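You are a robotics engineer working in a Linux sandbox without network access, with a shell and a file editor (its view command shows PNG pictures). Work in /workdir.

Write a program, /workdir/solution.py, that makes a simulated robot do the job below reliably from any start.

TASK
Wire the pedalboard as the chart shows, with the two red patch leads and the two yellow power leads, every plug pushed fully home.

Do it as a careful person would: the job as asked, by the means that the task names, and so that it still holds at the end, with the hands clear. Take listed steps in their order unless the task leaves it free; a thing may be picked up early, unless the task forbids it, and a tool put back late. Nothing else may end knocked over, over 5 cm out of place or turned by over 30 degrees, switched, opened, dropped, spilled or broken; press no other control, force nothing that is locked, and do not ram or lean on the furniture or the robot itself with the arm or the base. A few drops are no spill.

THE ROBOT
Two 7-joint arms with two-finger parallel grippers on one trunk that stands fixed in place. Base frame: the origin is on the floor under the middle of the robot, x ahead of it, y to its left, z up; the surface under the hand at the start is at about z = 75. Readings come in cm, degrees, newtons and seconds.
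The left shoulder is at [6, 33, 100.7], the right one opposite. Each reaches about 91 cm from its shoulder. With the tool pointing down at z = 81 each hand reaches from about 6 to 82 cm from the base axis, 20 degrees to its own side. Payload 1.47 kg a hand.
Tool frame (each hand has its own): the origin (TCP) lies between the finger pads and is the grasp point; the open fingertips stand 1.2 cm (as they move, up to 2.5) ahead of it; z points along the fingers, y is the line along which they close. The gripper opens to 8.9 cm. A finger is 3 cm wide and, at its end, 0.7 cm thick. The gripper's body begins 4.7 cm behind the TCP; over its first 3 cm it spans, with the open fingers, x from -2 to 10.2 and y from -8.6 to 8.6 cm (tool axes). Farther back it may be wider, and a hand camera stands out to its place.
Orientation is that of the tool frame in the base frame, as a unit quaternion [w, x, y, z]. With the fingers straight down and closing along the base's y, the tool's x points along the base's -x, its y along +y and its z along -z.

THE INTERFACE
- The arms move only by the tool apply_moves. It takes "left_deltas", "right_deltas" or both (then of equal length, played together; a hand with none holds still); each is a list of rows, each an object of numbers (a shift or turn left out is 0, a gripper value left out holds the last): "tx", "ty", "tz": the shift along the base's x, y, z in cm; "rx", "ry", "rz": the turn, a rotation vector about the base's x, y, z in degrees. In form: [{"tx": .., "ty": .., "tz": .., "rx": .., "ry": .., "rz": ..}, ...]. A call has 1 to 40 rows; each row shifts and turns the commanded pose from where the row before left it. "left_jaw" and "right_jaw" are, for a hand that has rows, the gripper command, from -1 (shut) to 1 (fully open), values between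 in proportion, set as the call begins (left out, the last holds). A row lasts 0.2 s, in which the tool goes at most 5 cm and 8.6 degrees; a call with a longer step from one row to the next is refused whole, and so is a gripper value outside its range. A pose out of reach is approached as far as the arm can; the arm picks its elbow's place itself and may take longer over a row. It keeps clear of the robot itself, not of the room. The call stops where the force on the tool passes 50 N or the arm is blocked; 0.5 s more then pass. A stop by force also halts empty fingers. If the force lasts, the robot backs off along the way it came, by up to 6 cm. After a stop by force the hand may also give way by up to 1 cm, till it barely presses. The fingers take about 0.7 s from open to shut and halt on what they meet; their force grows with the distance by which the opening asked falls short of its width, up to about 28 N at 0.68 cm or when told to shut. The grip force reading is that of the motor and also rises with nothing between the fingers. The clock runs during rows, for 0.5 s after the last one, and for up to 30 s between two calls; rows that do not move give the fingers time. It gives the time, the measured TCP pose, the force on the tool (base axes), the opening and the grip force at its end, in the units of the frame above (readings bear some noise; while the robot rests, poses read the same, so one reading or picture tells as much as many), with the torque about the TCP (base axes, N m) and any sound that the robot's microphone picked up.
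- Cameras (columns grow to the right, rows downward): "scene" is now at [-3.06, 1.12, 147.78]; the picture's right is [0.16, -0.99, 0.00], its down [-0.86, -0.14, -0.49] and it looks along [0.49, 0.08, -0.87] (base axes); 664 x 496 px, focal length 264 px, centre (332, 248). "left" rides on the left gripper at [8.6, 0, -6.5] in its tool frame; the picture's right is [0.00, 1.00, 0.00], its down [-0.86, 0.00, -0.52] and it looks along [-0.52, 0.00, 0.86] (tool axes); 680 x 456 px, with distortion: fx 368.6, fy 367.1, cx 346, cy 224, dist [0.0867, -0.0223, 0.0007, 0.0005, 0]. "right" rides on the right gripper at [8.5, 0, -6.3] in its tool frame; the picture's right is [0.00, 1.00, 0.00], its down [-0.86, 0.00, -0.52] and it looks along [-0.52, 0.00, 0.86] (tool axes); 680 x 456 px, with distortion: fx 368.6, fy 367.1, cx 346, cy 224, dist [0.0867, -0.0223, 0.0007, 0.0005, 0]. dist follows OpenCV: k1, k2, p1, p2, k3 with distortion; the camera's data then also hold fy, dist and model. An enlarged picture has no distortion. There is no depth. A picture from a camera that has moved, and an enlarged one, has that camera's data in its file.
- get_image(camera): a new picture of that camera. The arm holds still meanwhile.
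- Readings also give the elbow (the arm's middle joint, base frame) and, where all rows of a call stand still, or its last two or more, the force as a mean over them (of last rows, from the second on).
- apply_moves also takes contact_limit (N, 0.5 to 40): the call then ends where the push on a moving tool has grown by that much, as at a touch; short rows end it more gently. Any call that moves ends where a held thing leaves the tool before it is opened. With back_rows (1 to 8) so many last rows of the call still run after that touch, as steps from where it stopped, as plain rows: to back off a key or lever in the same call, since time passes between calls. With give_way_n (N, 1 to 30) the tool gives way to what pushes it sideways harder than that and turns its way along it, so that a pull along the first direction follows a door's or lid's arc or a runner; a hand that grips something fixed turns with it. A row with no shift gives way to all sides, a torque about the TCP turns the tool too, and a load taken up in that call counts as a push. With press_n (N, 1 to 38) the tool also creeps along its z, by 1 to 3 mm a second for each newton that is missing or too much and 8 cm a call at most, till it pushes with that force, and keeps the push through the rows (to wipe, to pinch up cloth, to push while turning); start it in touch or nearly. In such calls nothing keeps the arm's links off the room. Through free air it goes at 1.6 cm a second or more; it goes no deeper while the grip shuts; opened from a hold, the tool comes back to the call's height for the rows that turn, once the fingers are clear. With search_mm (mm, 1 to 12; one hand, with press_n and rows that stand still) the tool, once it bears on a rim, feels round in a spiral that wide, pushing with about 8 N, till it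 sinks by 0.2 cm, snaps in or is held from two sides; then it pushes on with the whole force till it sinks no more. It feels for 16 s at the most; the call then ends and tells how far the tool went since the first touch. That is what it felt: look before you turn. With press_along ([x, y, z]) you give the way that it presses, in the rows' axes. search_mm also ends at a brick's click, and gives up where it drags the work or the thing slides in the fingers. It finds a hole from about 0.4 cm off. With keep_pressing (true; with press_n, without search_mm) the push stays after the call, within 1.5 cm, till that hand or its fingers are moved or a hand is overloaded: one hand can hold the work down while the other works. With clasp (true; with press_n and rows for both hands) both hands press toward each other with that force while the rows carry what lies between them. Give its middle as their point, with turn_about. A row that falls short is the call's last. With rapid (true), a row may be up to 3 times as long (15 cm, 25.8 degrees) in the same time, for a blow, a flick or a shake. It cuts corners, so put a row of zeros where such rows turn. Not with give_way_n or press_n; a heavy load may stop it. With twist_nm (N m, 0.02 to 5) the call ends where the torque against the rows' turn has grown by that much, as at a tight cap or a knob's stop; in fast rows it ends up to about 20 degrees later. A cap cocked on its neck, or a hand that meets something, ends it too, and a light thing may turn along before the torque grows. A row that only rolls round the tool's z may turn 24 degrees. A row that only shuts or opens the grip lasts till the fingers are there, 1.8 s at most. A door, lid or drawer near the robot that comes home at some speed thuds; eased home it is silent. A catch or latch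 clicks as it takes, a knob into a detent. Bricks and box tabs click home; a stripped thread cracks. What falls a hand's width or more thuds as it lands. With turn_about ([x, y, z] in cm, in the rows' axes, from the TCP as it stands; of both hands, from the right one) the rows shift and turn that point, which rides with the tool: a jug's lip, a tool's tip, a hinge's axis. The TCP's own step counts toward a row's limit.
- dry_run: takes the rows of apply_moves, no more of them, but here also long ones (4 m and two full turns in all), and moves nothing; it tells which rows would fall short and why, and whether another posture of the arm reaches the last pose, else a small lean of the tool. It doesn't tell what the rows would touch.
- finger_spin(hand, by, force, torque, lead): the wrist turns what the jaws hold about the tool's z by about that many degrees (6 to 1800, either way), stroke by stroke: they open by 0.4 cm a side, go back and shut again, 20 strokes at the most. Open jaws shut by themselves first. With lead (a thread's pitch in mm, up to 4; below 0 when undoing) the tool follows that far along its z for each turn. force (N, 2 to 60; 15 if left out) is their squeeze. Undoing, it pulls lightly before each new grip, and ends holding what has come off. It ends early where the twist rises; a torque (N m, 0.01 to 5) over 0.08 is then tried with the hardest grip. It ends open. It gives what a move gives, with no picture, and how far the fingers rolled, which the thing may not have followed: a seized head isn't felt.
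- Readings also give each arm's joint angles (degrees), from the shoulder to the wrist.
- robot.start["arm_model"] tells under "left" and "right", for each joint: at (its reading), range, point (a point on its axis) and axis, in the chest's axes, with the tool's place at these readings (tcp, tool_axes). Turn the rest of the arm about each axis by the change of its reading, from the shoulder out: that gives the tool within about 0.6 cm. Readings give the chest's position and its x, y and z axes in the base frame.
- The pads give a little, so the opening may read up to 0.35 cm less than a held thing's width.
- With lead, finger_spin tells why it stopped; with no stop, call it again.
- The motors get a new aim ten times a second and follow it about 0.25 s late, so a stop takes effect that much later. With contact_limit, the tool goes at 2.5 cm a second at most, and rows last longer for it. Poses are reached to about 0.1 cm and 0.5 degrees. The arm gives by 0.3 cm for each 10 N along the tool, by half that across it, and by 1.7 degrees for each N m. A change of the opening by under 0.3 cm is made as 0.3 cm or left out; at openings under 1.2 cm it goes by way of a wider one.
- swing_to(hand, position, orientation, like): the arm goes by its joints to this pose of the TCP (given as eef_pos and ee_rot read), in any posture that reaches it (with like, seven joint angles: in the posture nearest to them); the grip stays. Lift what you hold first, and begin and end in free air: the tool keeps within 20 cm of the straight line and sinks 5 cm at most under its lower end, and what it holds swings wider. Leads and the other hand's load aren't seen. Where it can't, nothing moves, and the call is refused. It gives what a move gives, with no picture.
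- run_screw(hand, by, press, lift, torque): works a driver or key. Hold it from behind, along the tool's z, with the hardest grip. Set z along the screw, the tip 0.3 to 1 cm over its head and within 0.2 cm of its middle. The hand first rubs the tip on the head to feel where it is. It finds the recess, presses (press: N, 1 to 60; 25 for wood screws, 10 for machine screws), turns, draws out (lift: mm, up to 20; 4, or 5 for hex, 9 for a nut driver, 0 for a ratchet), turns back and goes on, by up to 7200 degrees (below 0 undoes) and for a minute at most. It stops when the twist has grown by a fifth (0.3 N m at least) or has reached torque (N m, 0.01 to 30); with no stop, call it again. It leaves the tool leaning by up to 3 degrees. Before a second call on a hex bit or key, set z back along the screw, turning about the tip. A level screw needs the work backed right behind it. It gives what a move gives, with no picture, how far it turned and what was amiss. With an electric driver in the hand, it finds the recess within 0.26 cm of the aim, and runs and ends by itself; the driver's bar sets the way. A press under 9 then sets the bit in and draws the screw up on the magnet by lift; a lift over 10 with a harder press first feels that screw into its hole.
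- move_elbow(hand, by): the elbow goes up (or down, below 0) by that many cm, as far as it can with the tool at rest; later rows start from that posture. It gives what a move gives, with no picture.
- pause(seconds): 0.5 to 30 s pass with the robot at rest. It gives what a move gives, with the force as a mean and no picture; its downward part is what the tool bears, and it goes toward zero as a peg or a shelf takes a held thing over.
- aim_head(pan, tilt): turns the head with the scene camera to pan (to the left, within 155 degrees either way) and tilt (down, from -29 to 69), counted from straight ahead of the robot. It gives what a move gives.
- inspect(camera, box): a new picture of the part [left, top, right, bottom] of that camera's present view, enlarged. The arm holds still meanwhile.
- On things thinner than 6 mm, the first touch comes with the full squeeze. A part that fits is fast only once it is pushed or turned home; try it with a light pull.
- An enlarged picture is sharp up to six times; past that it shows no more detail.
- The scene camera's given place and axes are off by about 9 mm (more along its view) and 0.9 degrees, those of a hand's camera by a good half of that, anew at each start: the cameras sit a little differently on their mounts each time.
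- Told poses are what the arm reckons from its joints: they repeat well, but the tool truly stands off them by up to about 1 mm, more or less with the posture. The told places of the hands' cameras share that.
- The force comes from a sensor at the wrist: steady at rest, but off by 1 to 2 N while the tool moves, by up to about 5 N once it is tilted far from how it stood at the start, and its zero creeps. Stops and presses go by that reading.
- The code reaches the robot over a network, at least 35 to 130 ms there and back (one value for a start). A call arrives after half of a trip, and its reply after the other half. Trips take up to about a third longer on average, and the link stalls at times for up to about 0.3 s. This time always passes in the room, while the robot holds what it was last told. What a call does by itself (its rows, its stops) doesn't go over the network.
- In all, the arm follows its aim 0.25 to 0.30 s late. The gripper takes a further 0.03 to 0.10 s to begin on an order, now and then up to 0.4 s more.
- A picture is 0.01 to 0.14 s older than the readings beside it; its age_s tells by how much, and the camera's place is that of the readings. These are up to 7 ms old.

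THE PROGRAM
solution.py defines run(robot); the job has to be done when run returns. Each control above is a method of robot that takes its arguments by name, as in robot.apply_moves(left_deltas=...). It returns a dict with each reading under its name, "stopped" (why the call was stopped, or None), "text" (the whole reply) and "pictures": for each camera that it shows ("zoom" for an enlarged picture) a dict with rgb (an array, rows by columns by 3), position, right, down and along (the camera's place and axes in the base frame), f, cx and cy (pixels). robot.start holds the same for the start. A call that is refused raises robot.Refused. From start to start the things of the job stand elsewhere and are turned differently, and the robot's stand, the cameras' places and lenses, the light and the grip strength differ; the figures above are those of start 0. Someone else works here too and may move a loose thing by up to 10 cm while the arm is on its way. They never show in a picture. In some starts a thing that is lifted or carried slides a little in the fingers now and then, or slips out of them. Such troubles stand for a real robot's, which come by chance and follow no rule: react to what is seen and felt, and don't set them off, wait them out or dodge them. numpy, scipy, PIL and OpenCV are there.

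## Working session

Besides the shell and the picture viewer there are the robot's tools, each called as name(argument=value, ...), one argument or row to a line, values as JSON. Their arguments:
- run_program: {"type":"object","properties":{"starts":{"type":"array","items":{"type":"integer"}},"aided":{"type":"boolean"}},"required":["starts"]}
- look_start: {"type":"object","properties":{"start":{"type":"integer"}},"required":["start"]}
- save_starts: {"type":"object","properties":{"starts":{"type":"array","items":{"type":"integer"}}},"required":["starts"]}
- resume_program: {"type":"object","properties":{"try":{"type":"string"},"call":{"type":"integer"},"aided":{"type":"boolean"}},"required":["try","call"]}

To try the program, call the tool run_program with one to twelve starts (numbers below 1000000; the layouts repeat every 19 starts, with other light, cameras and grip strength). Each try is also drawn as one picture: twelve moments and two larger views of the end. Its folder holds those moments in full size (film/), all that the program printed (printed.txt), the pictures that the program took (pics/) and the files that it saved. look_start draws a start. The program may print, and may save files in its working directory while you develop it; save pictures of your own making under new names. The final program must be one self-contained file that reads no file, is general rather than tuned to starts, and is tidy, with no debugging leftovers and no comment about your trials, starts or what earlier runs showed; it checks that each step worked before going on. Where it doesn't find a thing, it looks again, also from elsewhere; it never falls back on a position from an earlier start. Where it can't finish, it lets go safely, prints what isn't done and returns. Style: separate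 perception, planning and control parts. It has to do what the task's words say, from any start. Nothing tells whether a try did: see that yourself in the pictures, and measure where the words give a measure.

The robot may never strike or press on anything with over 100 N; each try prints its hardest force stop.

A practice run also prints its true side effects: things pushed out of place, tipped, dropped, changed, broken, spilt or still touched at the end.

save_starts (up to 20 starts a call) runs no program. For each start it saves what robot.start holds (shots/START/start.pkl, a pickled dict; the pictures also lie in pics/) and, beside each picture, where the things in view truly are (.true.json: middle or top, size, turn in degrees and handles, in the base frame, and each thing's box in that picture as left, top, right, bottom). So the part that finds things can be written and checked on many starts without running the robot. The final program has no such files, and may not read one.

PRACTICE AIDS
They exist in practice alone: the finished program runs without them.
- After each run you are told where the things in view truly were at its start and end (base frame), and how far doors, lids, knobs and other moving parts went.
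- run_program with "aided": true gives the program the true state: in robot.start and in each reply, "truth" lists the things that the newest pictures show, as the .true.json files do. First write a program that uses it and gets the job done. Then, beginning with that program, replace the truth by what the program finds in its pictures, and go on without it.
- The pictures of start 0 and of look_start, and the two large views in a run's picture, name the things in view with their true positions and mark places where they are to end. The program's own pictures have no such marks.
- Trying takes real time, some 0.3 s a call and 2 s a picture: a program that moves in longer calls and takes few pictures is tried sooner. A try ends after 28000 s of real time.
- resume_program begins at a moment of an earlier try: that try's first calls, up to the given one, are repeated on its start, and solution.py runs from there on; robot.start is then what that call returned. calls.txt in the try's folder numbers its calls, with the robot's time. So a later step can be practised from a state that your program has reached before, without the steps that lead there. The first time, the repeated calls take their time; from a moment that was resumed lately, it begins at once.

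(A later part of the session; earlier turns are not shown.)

View /tmp/t1.png

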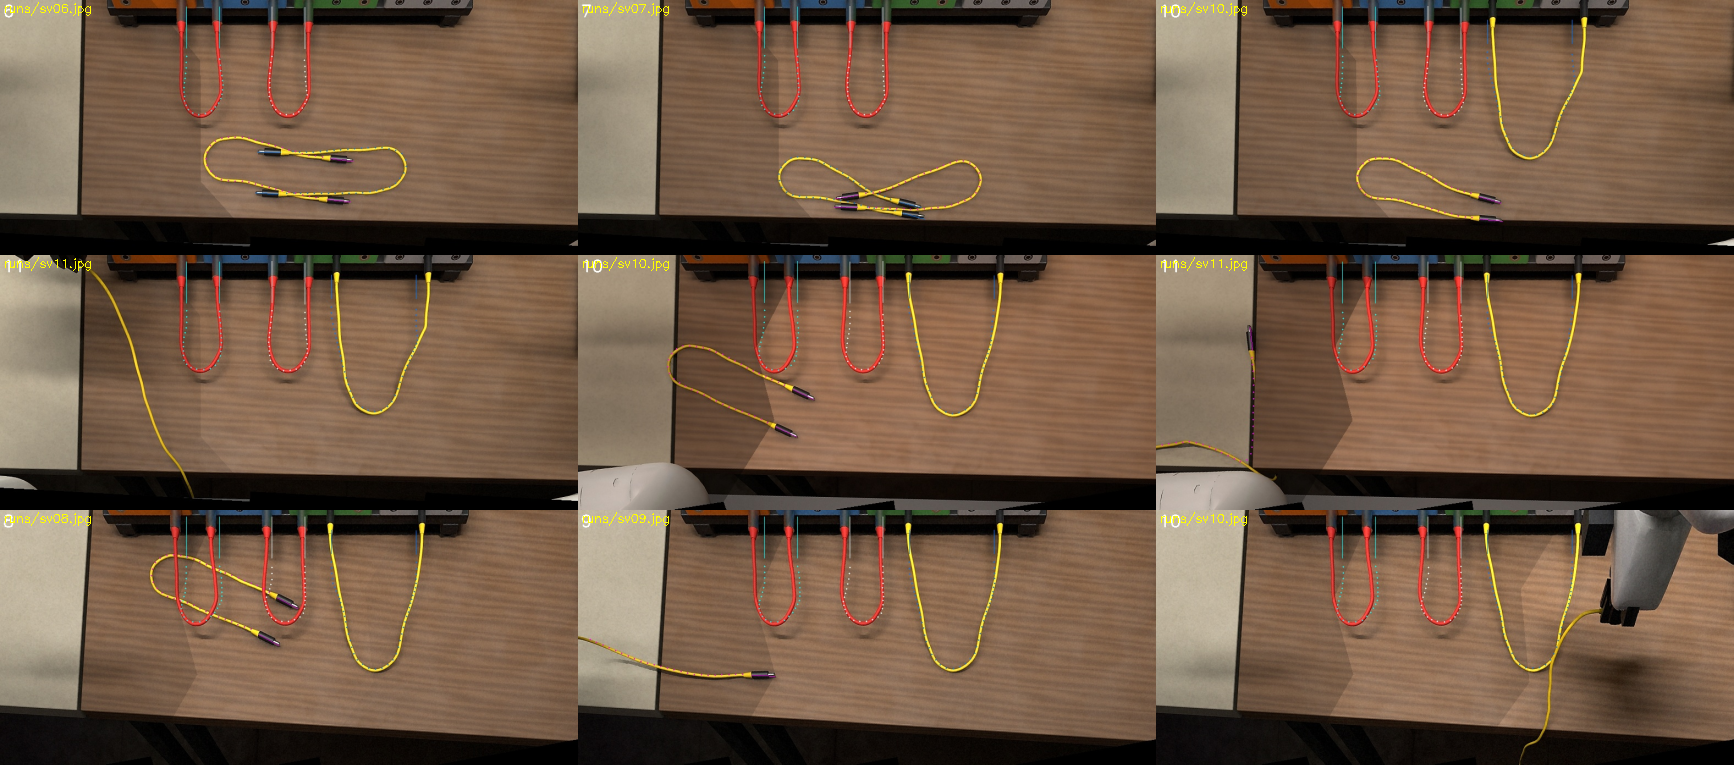

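```bash
cd /workdir && ls && wc -l src/*.py && cat build.sh && cat src/a_geometry.py
```

```text
__pycache__
build.sh
pics
runs
shots
solution.py
src
start0
w
  231 src/a_geometry.py
  170 src/b_board.py
   60 src/c_chart.py
  349 src/d_leads.py
  606 src/e_plan.py
  534 src/f_control.py
 1950 total
#!/bin/bash
cd /workdir; cat src/[a-f]_*.py > solution.py
[ "$1" = final ] || cat w/debug.py >> solution.py
python3 -m py_compile solution.py && wc -l solution.py
"""Wire a pedalboard as its chart shows, with two red patch leads and two yellow power leads.

The file has four parts: geometry, perception (pictures to facts), planning (facts to the next
step) and control (steps to motions). Lengths are in cm, angles in degrees, forces in newtons.
"""
import itertools
from contextlib import suppress
from dataclasses import astuple, dataclass, replace
from functools import cached_property

import cv2
import numpy as np
from scipy import ndimage, optimize
from scipy.spatial.transform import Rotation

# ======================================================================================
# Geometry: the parts of the job, frames and cameras
# ======================================================================================

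UP = np.array([0.0, 0.0, 1.0])
HANDS = ("left", "right")
SIDE = {"left": 1, "right": -1}
OTHER = {"left": "right", "right": "left"}
TABLE_Z = 75.0


@dataclass(frozen=True)
class Kind:
    """A kind of lead: the sizes of its plugs, its cable and the socket that takes it."""
    colour: str
    shaft: float
    shaft_radius: float
    barrel: float
    radius: float
    boot: float
    boot_radius: float
    boot_end: float
    cable: float
    cable_radius: float
    rings: tuple


JACK = Kind("red", 3.0, 0.3175, 3.0, 0.7, 1.2, 0.56, 0.29, 23.7, 0.22, (0.36, 0.78))
POWER = Kind("yellow", 1.0, 0.275, 2.4, 0.5, 1.2, 0.4, 0.23, 37.6, 0.17, (0.33, 0.44, 0.62))
KINDS = (JACK, POWER)

# Sockets from left to right: place along the board's front (left is positive) and kind.
SOCKETS = {
    "fuzz IN": (22.4, JACK), "fuzz OUT": (14.8, JACK),
    "chorus IN": (10.0, JACK), "chorus DC": (6.2, POWER), "chorus OUT": (2.4, JACK),
    "delay IN": (-2.4, JACK), "delay DC": (-6.2, POWER), "delay OUT": (-10.0, JACK),
    "supply 18V": (-14.8, POWER), "supply 12V": (-18.6, POWER), "supply 9V": (-22.4, POWER),
}
SOCKET_HEIGHT = 5.4
PEDAL_PITCH = 12.4
PEDAL_HEIGHT = 8.0
KNOB_HEIGHT = 9.4
BOARD_HALF_LENGTH = 25.4
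BOARD_DEPTH = 12.2

# A hand's camera in the tool's frame: its place, and its picture's right, down and along.
CAMERA = np.array([8.6, 0.0, -6.5])
CAMERA_AXES = np.array([[0.0, 1.0, 0.0], [-0.855, 0.0, -0.519], [-0.519, 0.0, 0.855]])
FINGER_REACH = 2.52       # from the TCP to the tips of nearly shut fingers
FINGER_HALF_WIDTH = 1.5
FINGER_THICKNESS = 0.7
GRIP_SETBACK = 1.8        # from the front of a plug's barrel to the middle of the pads


def unit(vector):
    return vector / np.maximum(np.linalg.norm(vector, axis=-1, keepdims=True), 1e-9)


def heading(yaw, pitch=0.0):
    """Unit vector with that compass angle and that rise."""
    yaw, pitch = np.radians(np.broadcast_arrays(yaw, pitch))
    return np.stack([np.cos(yaw) * np.cos(pitch), np.sin(yaw) * np.cos(pitch), np.sin(pitch)], -1)


def yaw_of(vector):
    return np.degrees(np.arctan2(vector[..., 1], vector[..., 0]))


def wrap(angle):
    return (angle + 180.0) % 360.0 - 180.0


def gap(a, b):
    """Level distance between points."""
    return np.linalg.norm(a[..., :2] - b[..., :2], axis=-1)


@dataclass(frozen=True)
class Board:
    """The board's frame: u runs out of its front, v to the left, h up from the table."""
    x: float
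    y: float
    table: float
    yaw: float

    @property
    def inward(self):
        return heading(self.yaw)

    def at(self, u, v, h=0.0):
        u, v, h = (np.asarray(c, float)[..., None] for c in (u, v, h))
        origin = np.array([self.x, self.y, self.table])
        return origin - u * self.inward + v * heading(self.yaw + 90) + h * UP

    def local(self, points):
        axes = np.array([-self.inward, heading(self.yaw + 90), UP])
        return (points - np.array([self.x, self.y, self.table])) @ axes.T

    def socket(self, name):
        return self.at(0.0, SOCKETS[name][0], SOCKET_HEIGHT)

    def moved_from(self, other):
        return max(gap(self.at(0, v), other.at(0, v)) for v in (-22.0, 22.0))


@dataclass(frozen=True, eq=False)
class Plug:
    """A plug: `neck` is on its axis where boot and barrel meet; `axis` points to the tip."""
    kind: Kind
    neck: np.ndarray
    axis: np.ndarray
    socket: str = None

    def at(self, along):
        return self.neck + np.asarray(along, float)[..., None] * self.axis

    @property
    def tip(self):
        return self.at(self.kind.barrel + self.kind.shaft)

    @property
    def tail(self):
        return self.at(-self.kind.boot)


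@dataclass(eq=False)
class Lead:
    """A lead: its plugs as far as seen, and its cable from the first of them on."""
    kind: Kind
    plugs: list
    cable: np.ndarray

    @property
    def sockets(self):
        return [plug.socket for plug in self.plugs if plug.socket]

    def cable_from(self, plug):
        return self.cable if plug is self.plugs[0] else self.cable[::-1]


@dataclass(frozen=True, eq=False)
class Pose:
    """A tool pose, fingers down: the hand's camera stands out along `yaw`, raised by `tilt`.

    The yaw counts whole turns, as the wrist does.
    """
    position: np.ndarray
    yaw: float
    tilt: float = 0.0
    lean: float = 0.0

    @property
    def axes(self):
        turn = Rotation.from_euler("ZXY", [self.yaw, self.lean, -self.tilt], degrees=True)
        return turn.as_matrix() @ np.diag([1.0, -1.0, -1.0])

    def shifted(self, shift):
        return replace(self, position=self.position + shift)

    def at_height(self, z):
        return self.shifted(UP * (z - self.position[2]))

    def place(self, plug):
        """A plug given in the tool's frame, in the base frame."""
        return Plug(plug.kind, self.position + self.axes @ plug.neck, self.axes @ plug.axis)


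class View:
    """A picture with its camera; `mount` is the camera's shift and turn from its told pose."""

    def __init__(self, picture, mount=np.zeros(6)):
        self.picture = picture
        self.rgb = picture["rgb"]
        axes = np.array([picture["right"], picture["down"], picture["along"]], float).T
        self.position = np.array(picture["position"], float) + axes @ mount[:3]
        self.axes = axes @ Rotation.from_rotvec(mount[3:], degrees=True).as_matrix()
        self.focal = np.array([picture["f"], picture.get("fy", picture["f"])], float)
        self.centre = np.array([picture["cx"], picture["cy"]], float)
        self.distortion = picture.get("dist", (0.0,) * 5)
        self.size = np.array(self.rgb.shape[1::-1])

    def project(self, points):
        local = (points - self.position) @ self.axes
        depth = np.maximum(local[..., 2], 1e-3)
        x, y = np.clip(local[..., 0] / depth, -1.8, 1.8), np.clip(local[..., 1] / depth, -1.8, 1.8)
        k1, k2, p1, p2, k3 = self.distortion
        r = x * x + y * y
        gain = 1 + r * (k1 + r * (k2 + r * k3))
        bent = [x * gain + 2 * p1 * x * y + p2 * (r + 2 * x * x),
                y * gain + 2 * p2 * x * y + p1 * (r + 2 * y * y)]
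        return np.stack(bent, -1) * self.focal + self.centre

    def margin(self, points):
        """How far inside the picture the points fall, in pixels."""
        pixels = self.project(points)
        return np.minimum(pixels, self.size - 1 - pixels).min(-1)

    def sample(self, points):
        """The colours seen at a two-dimensional grid of points."""
        pixels = self.project(points).astype(np.float32)
        colours = cv2.remap(self.rgb.astype(np.float32), pixels[..., 0], pixels[..., 1],
                            cv2.INTER_CUBIC, borderMode=cv2.BORDER_REPLICATE)
        return np.clip(colours, 0, 255)

    def box(self, points):
        """The part of the picture that holds the points."""
        pixels = self.project(np.reshape(points, (-1, 3)))
        low = np.clip(pixels.min(0), 0, self.size - 20)
        return [int(c) for c in np.r_[low, np.clip(pixels.max(0), low + 20, self.size)]]

    def onto(self, points, z):
        """Where the lines of sight through the points meet the level plane at z."""
        rays = points - self.position
        return self.position + rays * ((z - self.position[2]) / rays[..., 2:])
```

```bash
cd /workdir && cat src/e_plan.py
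```

```text
# ======================================================================================
# Planning: which plug next, with which hand, and by which way
#
# The cables are springy and the plugs roll. A short red lead is wired one end after the other.
# A long yellow one would whip about, so it is drawn out and then held by both its plugs.
# ======================================================================================

SHOULDERS = {hand: np.array([6.0, 33.0 * SIDE[hand], 100.7]) for hand in HANDS}
EASY_YAW = {hand: -40.0 * SIDE[hand] for hand in HANDS}      # the middle of a wrist's range
PARKED = {hand: Pose(np.array([30.0, 48.0 * SIDE[hand], 108.0]), -70.0 * SIDE[hand])
          for hand in HANDS}
PARKED_JOINTS = [15.0, -47.0, -29.0, 130.0, -21.0, 92.0, -77.0]      # with the elbow drawn back
HOVER_HEIGHT = 13.5       # of the TCP: the fingertips pass over the knobs
CARRY_HEIGHT = 18.0       # of the TCP: a held lead's cable passes over the others
LOW_TIPS = 0.1            # height of the fingertips in a grasp on the table
HIGH_TIPS = 0.45          # the same where they have to shut above a cable
STAND_OFF = 1.5           # between a plug's tip and its socket before it goes in
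TRAIL = 28.0              # how far behind the carrying hand a long lead's far plug is dragged

# Points on the hand, with the fingers nearly shut: toward the camera, across, above the tips.
HAND_POINTS = np.array(
    [(x, side * y, h)
     for h, depth, y in ((0, 1.5, 2.1), (3, 1.6, 3.3), (5, 2.0, 4.3), (7.2, 2.0, 4.7))
     for x in (-depth, 0, depth) for side in (-1, -0.5, 0, 0.5, 1)]
    + [(x, y, 7.4) for x in (4, 6, 8, 10.3) for y in (-2.6, 0, 2.6)])


@dataclass
class Grasp:
    """A hand's pose on a lead's plug or, without one, on its cable; and the fingers' opening.

    A grasp is `backward` where the plug's tip points away from the hand's camera. One on the
    cable lies `behind` by so much more than one on the plug.
    """
    lead: Lead
    plug: Plug
    hand: str
    pose: Pose
    opening: float
    backward: bool
    cost: float
    behind: float = 0.0

    @property
    def socket(self):
        return self.plug and self.plug.socket


@dataclass
class Step:
    """Take hold of a lead, carry it along `way`, and put each hand's plug into its socket.

    Without sockets the way ends on the table; without a way the plug is only pushed on in its
    socket. `spot` is where the way is to leave the lead's other plug.
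    """
    grasp: Grasp
    way: list
    cost: float
    sockets: dict = None
    spot: np.ndarray = None


# ---- poses ----

def hover_pose(board, pose, height=HOVER_HEIGHT):
    return pose.at_height(board.table + height)


def grasp_pose(point, yaw, tips):
    """The pose with the fingers round a point and their tips at the level `tips`."""
    return Pose(np.r_[point[:2], tips + FINGER_REACH], yaw)


def grip_point(plug):
    return plug.at(plug.kind.barrel - GRIP_SETBACK)


def plug_in_hand(plug, pose):
    """A plug in the frame of the tool that has shut on it, centred between the pads."""
    neck, axis = (plug.neck - pose.position) @ pose.axes, plug.axis @ pose.axes
    return Plug(plug.kind, neck * [1, 0, 1], unit(axis * [1, 0, 1]))


def aimed_pose(board, hand, held, socket, distance=STAND_OFF):
    """The tool pose that points a held plug straight at a socket, its tip that far from it.

    At a far socket the hand leans toward its shoulder, which only rolls the plug.
    """
    facing, hole = np.sign(held.axis[0]), board.socket(socket)
    yaw = EASY_YAW[hand] + wrap(board.yaw + 90 * (1 - facing) - EASY_YAW[hand])
    lean = -25.0 * facing * SIDE[hand] * ramp(gap(hole, SHOULDERS[hand]), 65, 75)
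    pose = Pose(np.zeros(3), yaw, facing * np.degrees(np.arcsin(held.axis[2])), lean)
    return pose.shifted(hole - distance * board.inward - pose.place(held).tip)


def viewing_pose(target, yaw, tilt, distance):
    """The tool pose from which the hand's camera looks at a point from that distance."""
    axes = Pose(target, yaw, tilt).axes
    return Pose(target - axes @ (distance * CAMERA_AXES[2] + CAMERA), yaw, tilt)


def watching_pose(board, hand, socket):
    """The pose from which a hand sees a socket and the plug before it from the side."""
    side = SIDE[hand]
    pose = Pose(board.at(18.0, SOCKETS[socket][0] + 28.5 * side, SOCKET_HEIGHT + 19.0),
                board.yaw + 90 * side, -20.0)
    return pose.shifted(-pose.axes @ CAMERA)


def calibration_pose(board, hand, number):
    """One of six poses from which a hand's camera sees the sockets from different sides."""
    along, turn, tilt, distance = ((0, 0, -25, 30), (0, 0, -22, 19), (3, 45, -15, 20),
                                   (3, -15, -15, 20), (-5, 0, -2, 24), (0, 25, -30, 24))[number]
    side = SIDE[hand]
    middle = np.clip(10 * side - board.y / 2, -16, 16)
    return viewing_pose(board.at(0, middle + along * side, SOCKET_HEIGHT),
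                        board.yaw + (turn - 180) * side, tilt, distance)


def overview_pose(board, hand):
    """The pose from which a hand's camera sees the table before the board."""
    return viewing_pose(board.at(5.0, 11.0 * SIDE[hand]), board.yaw - 180 * SIDE[hand], 0.0, 48.0)


def way_between(board, start, goal):
    """Back from the board, up, across and down again."""
    back = start.shifted(-board.inward * max(0.0, 5.5 - board.local(start.position)[0]))
    return [back] + [hover_pose(board, pose, CARRY_HEIGHT) for pose in (back, goal)] + [goal]


# ---- what an arm can reach, and where the fingers have room ----

def reach_strain(hand, places):
    """How hard places are to reach with the fingers down: 0 at ease, 1 at about the limit."""
    distance = gap(places, SHOULDERS[hand])
    furthest = np.interp(places[..., 2], (85, 105, 120), (71, 64, 52))
    return np.maximum(np.maximum((distance - furthest + 14) / 14, (32 - distance) / 10), 0)


def strain(hand, pose):
    """How awkward a pose is for an arm and its wrist, on the same scale."""
    below_wrist = pose.position - 25.0 * pose.axes[:, 2] * [1, 1, 0]
    return max(reach_strain(hand, below_wrist), (abs(pose.yaw - EASY_YAW[hand]) - 110) / 55)


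def wrist_poses(point, yaw, tips):
    """The hands and poses in reach that lay the fingers along a line, also the other way round."""
    for hand, halves in itertools.product(HANDS, range(-2, 3)):
        pose = grasp_pose(point, wrap(yaw) + 180.0 * halves, tips)
        if strain(hand, pose) < 1.2:
            yield hand, pose, halves % 2 == 1


def board_clearance(survey, pose):
    """Least distance between a hand that stands on the table and the board with its plugs."""
    points = (pose.position - UP * FINGER_REACH + HAND_POINTS[:, :1] * heading(pose.yaw)
              + HAND_POINTS[:, 1:2] * heading(pose.yaw + 90) + HAND_POINTS[:, 2:] * UP)
    u, v, h = survey.board.local(points).T
    least = np.maximum(u - 0.3, abs(v) - BOARD_HALF_LENGTH).min()
    for name in survey.proud:
        place, kind = SOCKETS[name]
        outside = [u - kind.barrel - kind.boot, abs(v - place) - kind.radius,
                   h - SOCKET_HEIGHT - kind.radius]
        least = min(least, np.max(outside, axis=0).min())
    return least


def lead_chain(lead):
    """Points along a whole lead, from tip to tip, with their radii."""
    kind = lead.kind
    along = np.arange(-kind.boot, kind.barrel + kind.shaft, 0.4)
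    radii = np.where((along < 0) | (along > kind.barrel), kind.shaft_radius, kind.radius)
    ends = [np.c_[plug.at(along), radii] for plug in lead.plugs]
    cable = np.c_[lead.cable, np.full(len(lead.cable), kind.cable_radius)]
    return np.concatenate([end[::-1] for end in ends[:1]] + [cable] + ends[1:])


def clutter(survey, without=None, near=None, spare=0.0):
    """Points on all leads, with their radii; left out are a lead, or its part round a point.

    The height of a cable in the air isn't seen, so it counts twice along the line of sight.
    """
    parts, table = [np.zeros((0, 4))], survey.board.table
    for lead in survey.leads:
        chain = lead_chain(lead)
        if lead is without:
            if near is None:
                continue
            run = np.r_[0, np.cumsum(gap(chain[1:], chain[:-1]))]
            nearest = np.linalg.norm(chain[:, :3] - near, axis=1).argmin()
            chain = chain[abs(run - run[nearest]) > spare]
        aloft = chain[(chain[:, 2] > table + 0.4) & (chain[:, 3] < 0.25)]
        higher = np.minimum(aloft[:, 2:3] + 3, table + SOCKET_HEIGHT)
        parts += [chain, np.c_[survey.view.onto(aloft[:, :3], higher), aloft[:, 3]]]
    return np.concatenate(parts)


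def loose_plugs(survey, without):
    """The middles of the plugs that lie on the table, but for those of one lead."""
    return np.reshape([grip_point(plug) for lead in survey.leads if lead is not without
                       for plug in lead.plugs if not plug.socket], (-1, 3))


def nearest_gap(places, things):
    return np.min(gap(places[..., None, :], things), axis=-1, initial=9.0)


def finger_room(things, point, yaw, opening, tips):
    """Least distance between things and the patch that the fingers come down on and sweep."""
    things = things[things[:, 2] + things[:, 3] > tips]
    offsets = things[:, :3] - point
    along = abs(offsets @ heading(yaw)) - FINGER_HALF_WIDTH
    across = abs(offsets @ heading(yaw + 90)) - opening / 2 - FINGER_THICKNESS
    outside = np.hypot(np.maximum(along, 0), np.maximum(across, 0))
    return np.min(outside + np.minimum(np.maximum(along, across), 0) - things[:, 3], initial=5.0)


def ground_cost(survey, things, places):
    """What it costs to have a plug lie at each of these places: 0 in the clear."""
    u, v, _ = survey.board.local(places).T
    room, brink = nearest_gap(places, things), survey.table.look_up(survey.table.inland, places)
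    return (8 * ramp(room, 5.0, 1.5) + ramp(room, 9.0, 5.0) + 8 * ramp(brink, 5.0, 2.0)
            + ramp(u, 13, 9) + 12 * ramp(u, 8, 4) + 12 * ramp(abs(v), 22, 30))


def open_ground(survey, things):
    """Places before the board, and the cost of having a plug at each."""
    places = survey.board.at(*(grid.ravel() for grid in np.mgrid[10:25.0, -26:26.0]))
    return places, ground_cost(survey, things, places)


# ---- grasps ----

def table_grasps(survey, lead, plug, point, yaw):
    """The ways to put the fingers round a plug or a cable that lies on the table along `yaw`.

    In a tight place a finger comes down close beside it, and may roll a neighbour aside a little.
    """
    radius = lead.kind.radius if plug else 0.25
    things = clutter(survey, lead, point, lead.kind.shaft + GRIP_SETBACK + 0.5 if plug else 2.4)
    things, fits = things[gap(things, point) < 5], []
    heights = (LOW_TIPS, min(HIGH_TIPS, radius - 0.11)) if plug else (LOW_TIPS,)
    for height, left, right in itertools.product(heights, (0.7, 0.4, 0.15), (0.7, 0.4, 0.15)):
        middle = point + (left - right) / 2 * heading(yaw + 90)
        tips, opening = survey.board.table + height, 2 * radius + left + right
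        room = finger_room(things, middle, yaw, opening, tips)
        cost = (2 * ramp(room, 1.0, 0.2) + 6 * ramp(room, 0.2, -0.2) + 2 * (height > LOW_TIPS)
                + ramp(np.array([left, right]), 0.7, 0.15) ** 2 @ (1.5, 1.5))
        fits += [(cost, middle, tips, opening)] * bool(room > -0.2)
    if not fits:
        return []
    cost, middle, tips, opening = min(fits, key=lambda fit: fit[0])
    grasps = []
    for hand, pose, backward in wrist_poses(middle, yaw, tips):
        margin = board_clearance(survey, pose)
        if margin > 0.4:
            extra = 2 * ramp(margin, 1.5, 0.4) + 3 * strain(hand, pose) ** 2
            grasps.append(Grasp(lead, plug, hand, pose, opening, backward, cost + extra))
    return grasps


def plug_grasps(survey, lead, plug):
    """The ways to take a plug by its barrel, on the table or in its socket."""
    kind, point, yaw = plug.kind, grip_point(plug), yaw_of(plug.axis)
    if not plug.socket:
        return table_grasps(survey, lead, plug, point, yaw)
    things = clutter(survey, lead, point, kind.shaft + GRIP_SETBACK + 0.5)
    tips, opening = point[2] - kind.radius - 0.2, 2 * kind.radius + 1.0
    cost = 6 * ramp(finger_room(things, point, yaw, opening, tips), 0.3, -0.5)
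    return [Grasp(lead, plug, hand, pose, opening, backward, cost + 3 * strain(hand, pose) ** 2)
            for hand, pose, backward in wrist_poses(point, yaw, tips)]


def cable_grasps(survey, lead, plug, furthest):
    """The best way for each hand to take a cable on the table, up to that far behind a plug."""
    cable, best = lead.cable_from(plug), {}
    for index in range(4, min(len(cable) - 2, int(2 * furthest)), 2):
        yaw = yaw_of(cable[index - 2] - cable[index + 2])
        for grasp in table_grasps(survey, lead, None, cable[index], yaw):
            grasp.cost += 2 + 0.2 * index
            grasp.behind = gap(cable[index], grip_point(plug))
            key = (grasp.hand, grasp.backward, index // 8)
            best[key] = min(best.get(key, grasp), grasp, key=lambda each: each.cost)
    return [] if plug.socket else list(best.values())


def start_pose(board, grasp):
    """Where a hand's way begins: on the table, or before the socket that it has drawn from."""
    way_out = bool(grasp.socket) * (STAND_OFF + grasp.lead.kind.shaft)
    return grasp.pose.shifted(-way_out * board.inward)


# ---- steps that wire a lead ----

def winding(lead, plug):
    """How far a lead turns in all, from its other end to this plug's tip (left is positive)."""
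    path = np.r_[lead.cable_from(plug)[::-1], [plug.tip]]
    return wrap(np.diff(yaw_of(np.diff(path, axis=0)))).sum()


def aimings(survey, lead, plug, socket):
    """The grasps that can bring a plug before a socket, each with the pose there and a cost."""
    for grasp in plug_grasps(survey, lead, plug):
        aimed = aimed_pose(survey.board, grasp.hand, plug_in_hand(plug, grasp.pose), socket)
        effort = strain(grasp.hand, aimed.shifted(survey.board.inward * (STAND_OFF + 2)))
        if effort < 1.3:
            yield grasp, aimed, (grasp.cost + 3 * grasp.backward + 3 * effort ** 2
                                 + 0.1 * abs(aimed.lean) + gap(plug.neck, aimed.position) / 15)


def finishes(survey, lead, plug, socket):
    """The ways to put in the loose plug of a lead whose other end is in."""
    for grasp, aimed, cost in aimings(survey, lead, plug, socket):
        twisted = abs(winding(lead, plug) + aimed.yaw - grasp.pose.yaw) > 360
        way = way_between(survey.board, grasp.pose, aimed)
        yield Step(grasp, way, cost + 3 * twisted, {grasp.hand: socket})


def landing_cost(survey, lead, socket, curl):
    """How bad the place is that a short lead's free plug swings to when the other one goes in.

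    `curl` is the side to which the cable then bends away from the socket.
    """
    board, things, place = survey.board, clutter(survey, lead), SOCKETS[socket][0]
    rests = [board.at(12.4 + u, place + 13.6 * curl + v) for u in (-1, 0, 1) for v in (-1, 0, 1)]
    room = np.array([[finger_room(things, rest, board.yaw + 72 * curl, 2.4, board.table + tips)
                      for tips in (LOW_TIPS, HIGH_TIPS)] for rest in rests])
    return ramp(room, 0.4, -0.6).mean(0) @ (6, 12)


def layings(survey, lead, plug, socket, mate):
    """The ways to begin a short lead: hang it up, let its free plug down aside, and plug it in."""
    board, turning, costs = survey.board, winding(lead, plug), {}
    for curl in (1, -1):
        crossed = curl * (SOCKETS[mate][0] - SOCKETS[socket][0]) < 0
        costs[curl] = (landing_cost(survey, lead, socket, curl) + 2.5 * crossed
                       + 12 * ramp(curl * turning, 0, -120))
    for (grasp, aimed, cost), curl in itertools.product(aimings(survey, lead, plug, socket), costs):
        spot = board.at(12.0, SOCKETS[socket][0] + 19 * curl)
        top = replace(aimed, position=spot + 9.0 * board.inward + 32.5 * UP)
        way = [hover_pose(board, start_pose(board, grasp), 24.0), top, top.shifted(-4 * UP),
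               aimed.shifted(3 * UP), aimed]
        yield Step(grasp, way, cost + costs[curl] + 3 * strain(grasp.hand, top) ** 2,
                   {grasp.hand: socket}, spot)


def lifted_pose(board, pose):
    return replace(hover_pose(board, pose, CARRY_HEIGHT), tilt=0.0, lean=0.0)


def way_out(survey, grasp):
    """How a hand first gets its lead out from under wired ones, low over the table; and a cost."""
    board, start, chain = survey.board, start_pose(survey.board, grasp), lead_chain(grasp.lead)
    loops = [other.cable for other in survey.leads if other.sockets and other is not grasp.lead]
    above = [loop for loop in loops if nearest_gap(chain, loop).min() < 0.6]
    if grasp.socket or not above:
        return [start], 0.0
    length = 7.0 + np.max((start.position - np.concatenate(above)) @ board.inward, initial=-7.0)
    way = [start.shifted(2.5 * UP - out * board.inward) for out in (0, length)]
    if nearest_gap(np.linspace(way[0].position, way[1].position), np.concatenate(loops)).min() < 1.2:
        return [start], 14.0
    return way, 2.0


def drawing_out(survey, lead, grasp, start, far, tried=()):
    """How a hand can draw a long lead out till its plug `far` lies clear for the other hand.

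    That plug is dragged along once the cable is taut; `tried` are places where it was no good.
    Gives the way from `start`, the spot that the plug ends at, and the cost.
    """
    board, hand, side, trail = survey.board, grasp.hand, SIDE[grasp.hand], TRAIL - grasp.behind
    out, u, v = (grid.ravel() for grid in np.mgrid[0:19:6.0, 8:27:2.0, 0:49:2.0])
    top, loose = lifted_pose(board, start), loose_plugs(survey, lead)
    bends, ends = top.position - out[:, None] * board.inward, board.at(u, side * v, CARRY_HEIGHT)
    spots, mishap = np.tile(grip_point(far), (len(u), 1)), np.zeros(len(u))
    for places in np.r_[np.linspace(top.position, bends, 5), np.linspace(bends, ends, 14)]:
        pull = (places - spots) * [1, 1, 0]
        drag = np.maximum(np.linalg.norm(pull, axis=1) - trail, 0)
        spots = spots + drag[:, None] * unit(pull)
        mishap = np.maximum(mishap, (drag > 0.5) * ramp(nearest_gap(spots, loose), 4.0, 1.5))
    costs = (ground_cost(survey, clutter(survey, lead), spots) + 5 * mishap
             + 0.08 * gap(spots, far.neck) + 0.12 * out + 0.6 * (trail - gap(spots, ends))
             + 8 * ramp(unit((ends - far.neck) * [1, 1, 0]) @ far.axis, 0.0, 0.8)
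             + 10 * ramp(v - side * board.local(spots)[:, 1], 0.85 * trail, 15)
             + 8 * ramp(nearest_gap(spots, np.reshape(tried, (-1, 3))), 6.0, 2.0)
             + 3 * (reach_strain(hand, bends) ** 2 + reach_strain(hand, ends) ** 2
                    + reach_strain(OTHER[hand], spots) ** 2))
    best, yaw = costs.argmin(), board.yaw + side * (-35 if grasp.backward else 60)
    bend = Pose(bends[best], top.yaw + (yaw - top.yaw) * out[best] / 36)
    return [top, bend, Pose(ends[best], yaw)], spots[best], costs[best]


def other_end(lead, plug):
    """A lead's other plug or, where that isn't seen, one at the end of the cable that is."""
    last = lead.cable_from(plug)[-4:]
    unseen = Plug(lead.kind, last[-1], unit(last[-1] - last[0]))
    return next((other for other in lead.plugs if other is not plug), unseen)


def two_handed(survey, lead, plug, link):
    """The ways to begin a long lead at this plug's end, for both hands to wire it together.

    It only comes out straight where the hand's turn opens its bend.
    """
    sockets = dict(zip(HANDS, sorted(link, key=lambda name: -SOCKETS[name][0])))
    for grasp in plug_grasps(survey, lead, plug) + cable_grasps(survey, lead, plug, 7.5):
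        first, effort = way_out(survey, grasp)
        way, spot, cost = drawing_out(survey, lead, grasp, first[-1], other_end(lead, plug))
        bend = abs(winding(lead, plug) + way[-1].yaw - grasp.pose.yaw)
        cost += grasp.cost + effort + 4 * makeshift(grasp) + 14 * ramp(bend, 90, 220)
        yield Step(grasp, first + way, cost, sockets, spot)


def makeshift(grasp):
    """Whether a first grasp on a long lead has to be changed before its plug can go in."""
    return grasp.backward or not grasp.plug


def laying_over(survey, lead, grasp, poses):
    """How the hands at these poses lay the end that `grasp` holds down, to be taken anew.

    Gives each hand's way, and the spot that the plug ends at.
    """
    board, hand, things = survey.board, grasp.hand, clutter(survey, lead)
    along = heading(board.yaw + 90 * SIDE[hand])
    spots, costs = open_ground(survey, things)
    holds, ends = spots - grasp.behind * along, spots - TRAIL * along + CARRY_HEIGHT * UP
    costs += (ground_cost(survey, things, holds) + 0.5 * ground_cost(survey, things, holds - 6 * along)
              + 3 * (reach_strain(hand, spots) ** 2 + reach_strain(OTHER[hand], ends) ** 2))
    best, yaw = costs.argmin(), board.yaw + SIDE[hand] * (-90 if grasp.backward else 90)
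    down = grasp_pose(holds[best], yaw, board.table + 0.4)
    lifted = lifted_pose(board, poses[OTHER[hand]])
    aside = replace(lifted, position=ends[best])
    return ({hand: [poses[hand], lifted_pose(board, down), down], OTHER[hand]: [lifted, aside, aside]},
            spots[best])


def far_end(survey, spot, others):
    """The yellow lead and plug seen at about `spot` that aren't of the `others`; else two Nones."""
    strangers = [plug for lead in others for plug in lead.plugs]
    seen = [(gap(grip_point(plug), spot) + 8 * (len(lead.plugs) - 1), lead, plug)
            for lead in survey.leads if lead.kind is POWER and not lead.sockets
            for plug in lead.plugs if not any(same_plug(plug, other) for other in strangers)]
    distance, lead, plug = min(seen, key=lambda entry: entry[0], default=(np.inf, None, None))
    return (lead, plug) if distance < 20 else (None, None)


def second_grasps(survey, lead, plug, hand, partner):
    """A hand's grasps on a plug that keep well to its side of the other hand's pose, best first."""
    def extent(pose):
        ends = pose.position + np.outer((0, 7), heading(pose.yaw))
        return SIDE[hand] * survey.board.local(ends)[:, 1]

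    grasps = [replace(grasp, cost=grasp.cost + 4 * grasp.backward)
              for grasp in plug_grasps(survey, lead, plug)
              if grasp.hand == hand and extent(grasp.pose).min() - extent(partner).max() > 13]
    return sorted(grasps, key=lambda grasp: grasp.cost)


def span(link):
    return abs(SOCKETS[link[0]][0] - SOCKETS[link[1]][0])


def loop_ground(board, link):
    """Points of the table that a link's lead will hang over."""
    (left, kind), (right, _) = SOCKETS[link[0]], SOCKETS[link[1]]
    reach = 4 + np.sqrt(kind.cable ** 2 - span(link) ** 2) / 2
    return board.at(*np.meshgrid(np.arange(4, reach), np.linspace(left, right, 20))).reshape(-1, 3)


def open_links(survey, links):
    """The links that no lead makes yet."""
    return [link for link in links
            if not any(set(lead.sockets) == set(link) for lead in survey.leads)]


def wait_cost(link, todo):
    """Short links come first, so that the long leads come to lie on top; above all the red."""
    return sum(16.0 if SOCKETS[other[0]][1] is JACK else 3.0
               for other in todo if span(other) < span(link) - 1)


def haul_cost(survey, lead, link, todo):
    """What it costs in carrying to give that link to this lead rather than to the other one."""
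    def haul(lead, link):
        return gap(lead.cable.mean(0), sum(map(survey.board.socket, link)) / 2) ** 2 / 100

    costs = [haul(lead, link) + haul(other, second) - haul(lead, second) - haul(other, link)
             for other in survey.leads if other is not lead and other.kind is lead.kind
             for second in todo if second != link and SOCKETS[second[0]][1] is lead.kind]
    return np.clip(max(costs, default=0.0), 0, 8)


def burial_cost(survey, lead, link):
    """What it costs that this link's lead will hang over loose leads of its own kind."""
    ground = loop_ground(survey.board, link)
    return sum(12 * ramp(nearest_gap(lead_chain(other), ground), 1.5, 0.5).mean() ** 0.5
               for other in survey.leads
               if other is not lead and other.kind is lead.kind and not other.sockets)


def wiring_steps(survey, todo):
    """Steps that finish a lead, begin one, or begin a begun one anew, each with an extra cost."""
    begun = any(len(lead.sockets) == 1 for lead in survey.leads)
    for lead, link in itertools.product(survey.leads, todo):
        if (SOCKETS[link[0]][1] is not lead.kind or len(lead.sockets) == 2
                or any(name in survey.proud and name not in lead.sockets for name in link)):
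            continue
        choice = (wait_cost(link, todo) + haul_cost(survey, lead, link, todo)
                  + burial_cost(survey, lead, link))
        for plug in lead.plugs:
            extra = choice + (9 if plug.socket else 25 * begun)
            if lead.sockets and not plug.socket:
                extra, steps = 0, [step for socket, mate in (link, link[::-1]) if mate in lead.sockets
                                   for step in finishes(survey, lead, plug, socket)]
            elif lead.kind is POWER:
                steps = two_handed(survey, lead, plug, link)
            else:
                steps = [*layings(survey, lead, plug, *link), *layings(survey, lead, plug, *link[::-1])]
            yield from ((step, extra) for step in steps)


# ---- steps that clear the way ----

def shifts(survey, lead, reserved):
    """The ways to lift an end of a loose lead to where it lies clear, also of `reserved` points."""
    lift = UP * (7.0 if survey.proud else 3.5)
    for plug in lead.plugs:
        origin = grip_point(plug)
        behind = clutter(survey, lead, origin, lead.kind.cable / 2)[:, :3]
        places, costs = open_ground(survey, np.r_[behind, reserved])
        moves, length = (places - origin) * [1, 1, 0], gap(places, origin)
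        costs += 0.25 * length + 20 * ramp(length, 4, 2) + 0.15 * np.maximum(-moves @ plug.axis, 0)
        for grasp in (plug_grasps(survey, lead, plug)
                      + cable_grasps(survey, lead, plug, lead.kind.cable / 2)):
            end = grasp.pose.shifted(moves[costs.argmin()])
            if board_clearance(survey, end) > 1:
                first, effort = way_out(survey, grasp)
                way = [first[-1].shifted(lift), end.shifted(lift),
                       end.shifted(UP * (0.15 if grasp.plug else 0.6))]
                yield Step(grasp, first + way,
                           costs.min() + grasp.cost + effort + 3 * strain(grasp.hand, end) ** 2)


def blocked_plugs(survey, lead):
    """The red plugs on the table that can't be taken only because this lead lies in the way."""
    without = replace(survey, leads=[other for other in survey.leads if other is not lead])
    return [plug for other in without.leads if other.kind is JACK for plug in other.plugs
            if not any(plug_grasps(survey, other, end) for end in other.plugs if not end.socket)
            and not plug.socket and plug_grasps(without, other, plug)]


def clearing_steps(survey, todo):
    """Steps that shift a loose lead which can't be taken or is in the way."""
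    begun = any(len(lead.sockets) == 1 for lead in survey.leads)
    for lead in survey.leads:
        if lead.sockets or not any(SOCKETS[link[0]][1] is lead.kind for link in todo):
            continue
        blocked = [grip_point(plug) for plug in blocked_plugs(survey, lead)]
        if lead.kind is JACK and not any(plug_grasps(survey, lead, plug) for plug in lead.plugs):
            extra = 4 + 14 * begun
        else:
            extra = 10 if blocked else 22 + 14 * begun
        yield from ((step, extra) for step in shifts(survey, lead, np.reshape(blocked, (-1, 3))))


def touching_pose(survey):
    """A hand and a pose with its fingertips on the barest part of the table."""
    places, _ = open_ground(survey, clutter(survey))
    brink = survey.table.look_up(survey.table.inland, places)
    place = places[np.minimum(nearest_gap(places, clutter(survey)), brink).argmax()]
    hand = min(HANDS, key=lambda hand: reach_strain(hand, place))
    return hand, grasp_pose(place, PARKED[hand].yaw, survey.board.table)


def resting_way(survey, lead, pose):
    """The way on which a hand lays the plug that it holds on clear table close by."""
    places, costs = open_ground(survey, clutter(survey, lead))
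    place = places[(costs + 0.4 * gap(places, pose.position)).argmin()]
    return way_between(survey.board, pose, grasp_pose(place, pose.yaw, survey.board.table + 0.4))


# ---- the choice ----

def repeat_cost(step, old):
    """What a step costs on top for being like one that has been taken and has led back here."""
    new_pose, old_pose = step.grasp.pose, old.grasp.pose
    same_place = gap(new_pose.position, old_pose.position) < 1.5
    same_hold = step.grasp.hand == old.grasp.hand and abs(new_pose.yaw - old_pose.yaw) < 30
    if step.spot is not None and step.grasp.socket:
        return 3 * (old.spot is not None and gap(step.spot, old.spot) < 5) + same_place * same_hold
    return 3 * same_place * (1 + same_hold) + 2 * (not step.sockets and not old.sockets)


def next_steps(survey, links, unseated, taken):
    """All steps that may help now, best first; `unseated` are sockets whose plugs aren't home."""
    todo = open_links(survey, links)
    options = [(Step(grasp, [], grasp.cost, {grasp.hand: plug.socket}), -20)
               for lead in survey.leads for plug in lead.plugs if plug.socket in unseated
               for grasp in plug_grasps(survey, lead, plug)]
    options += [*wiring_steps(survey, todo), *clearing_steps(survey, todo)]
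    steps = [replace(step, cost=step.cost + extra + sum(repeat_cost(step, old) for old in taken))
             for step, extra in options]
    return sorted(steps, key=lambda step: step.cost)
```

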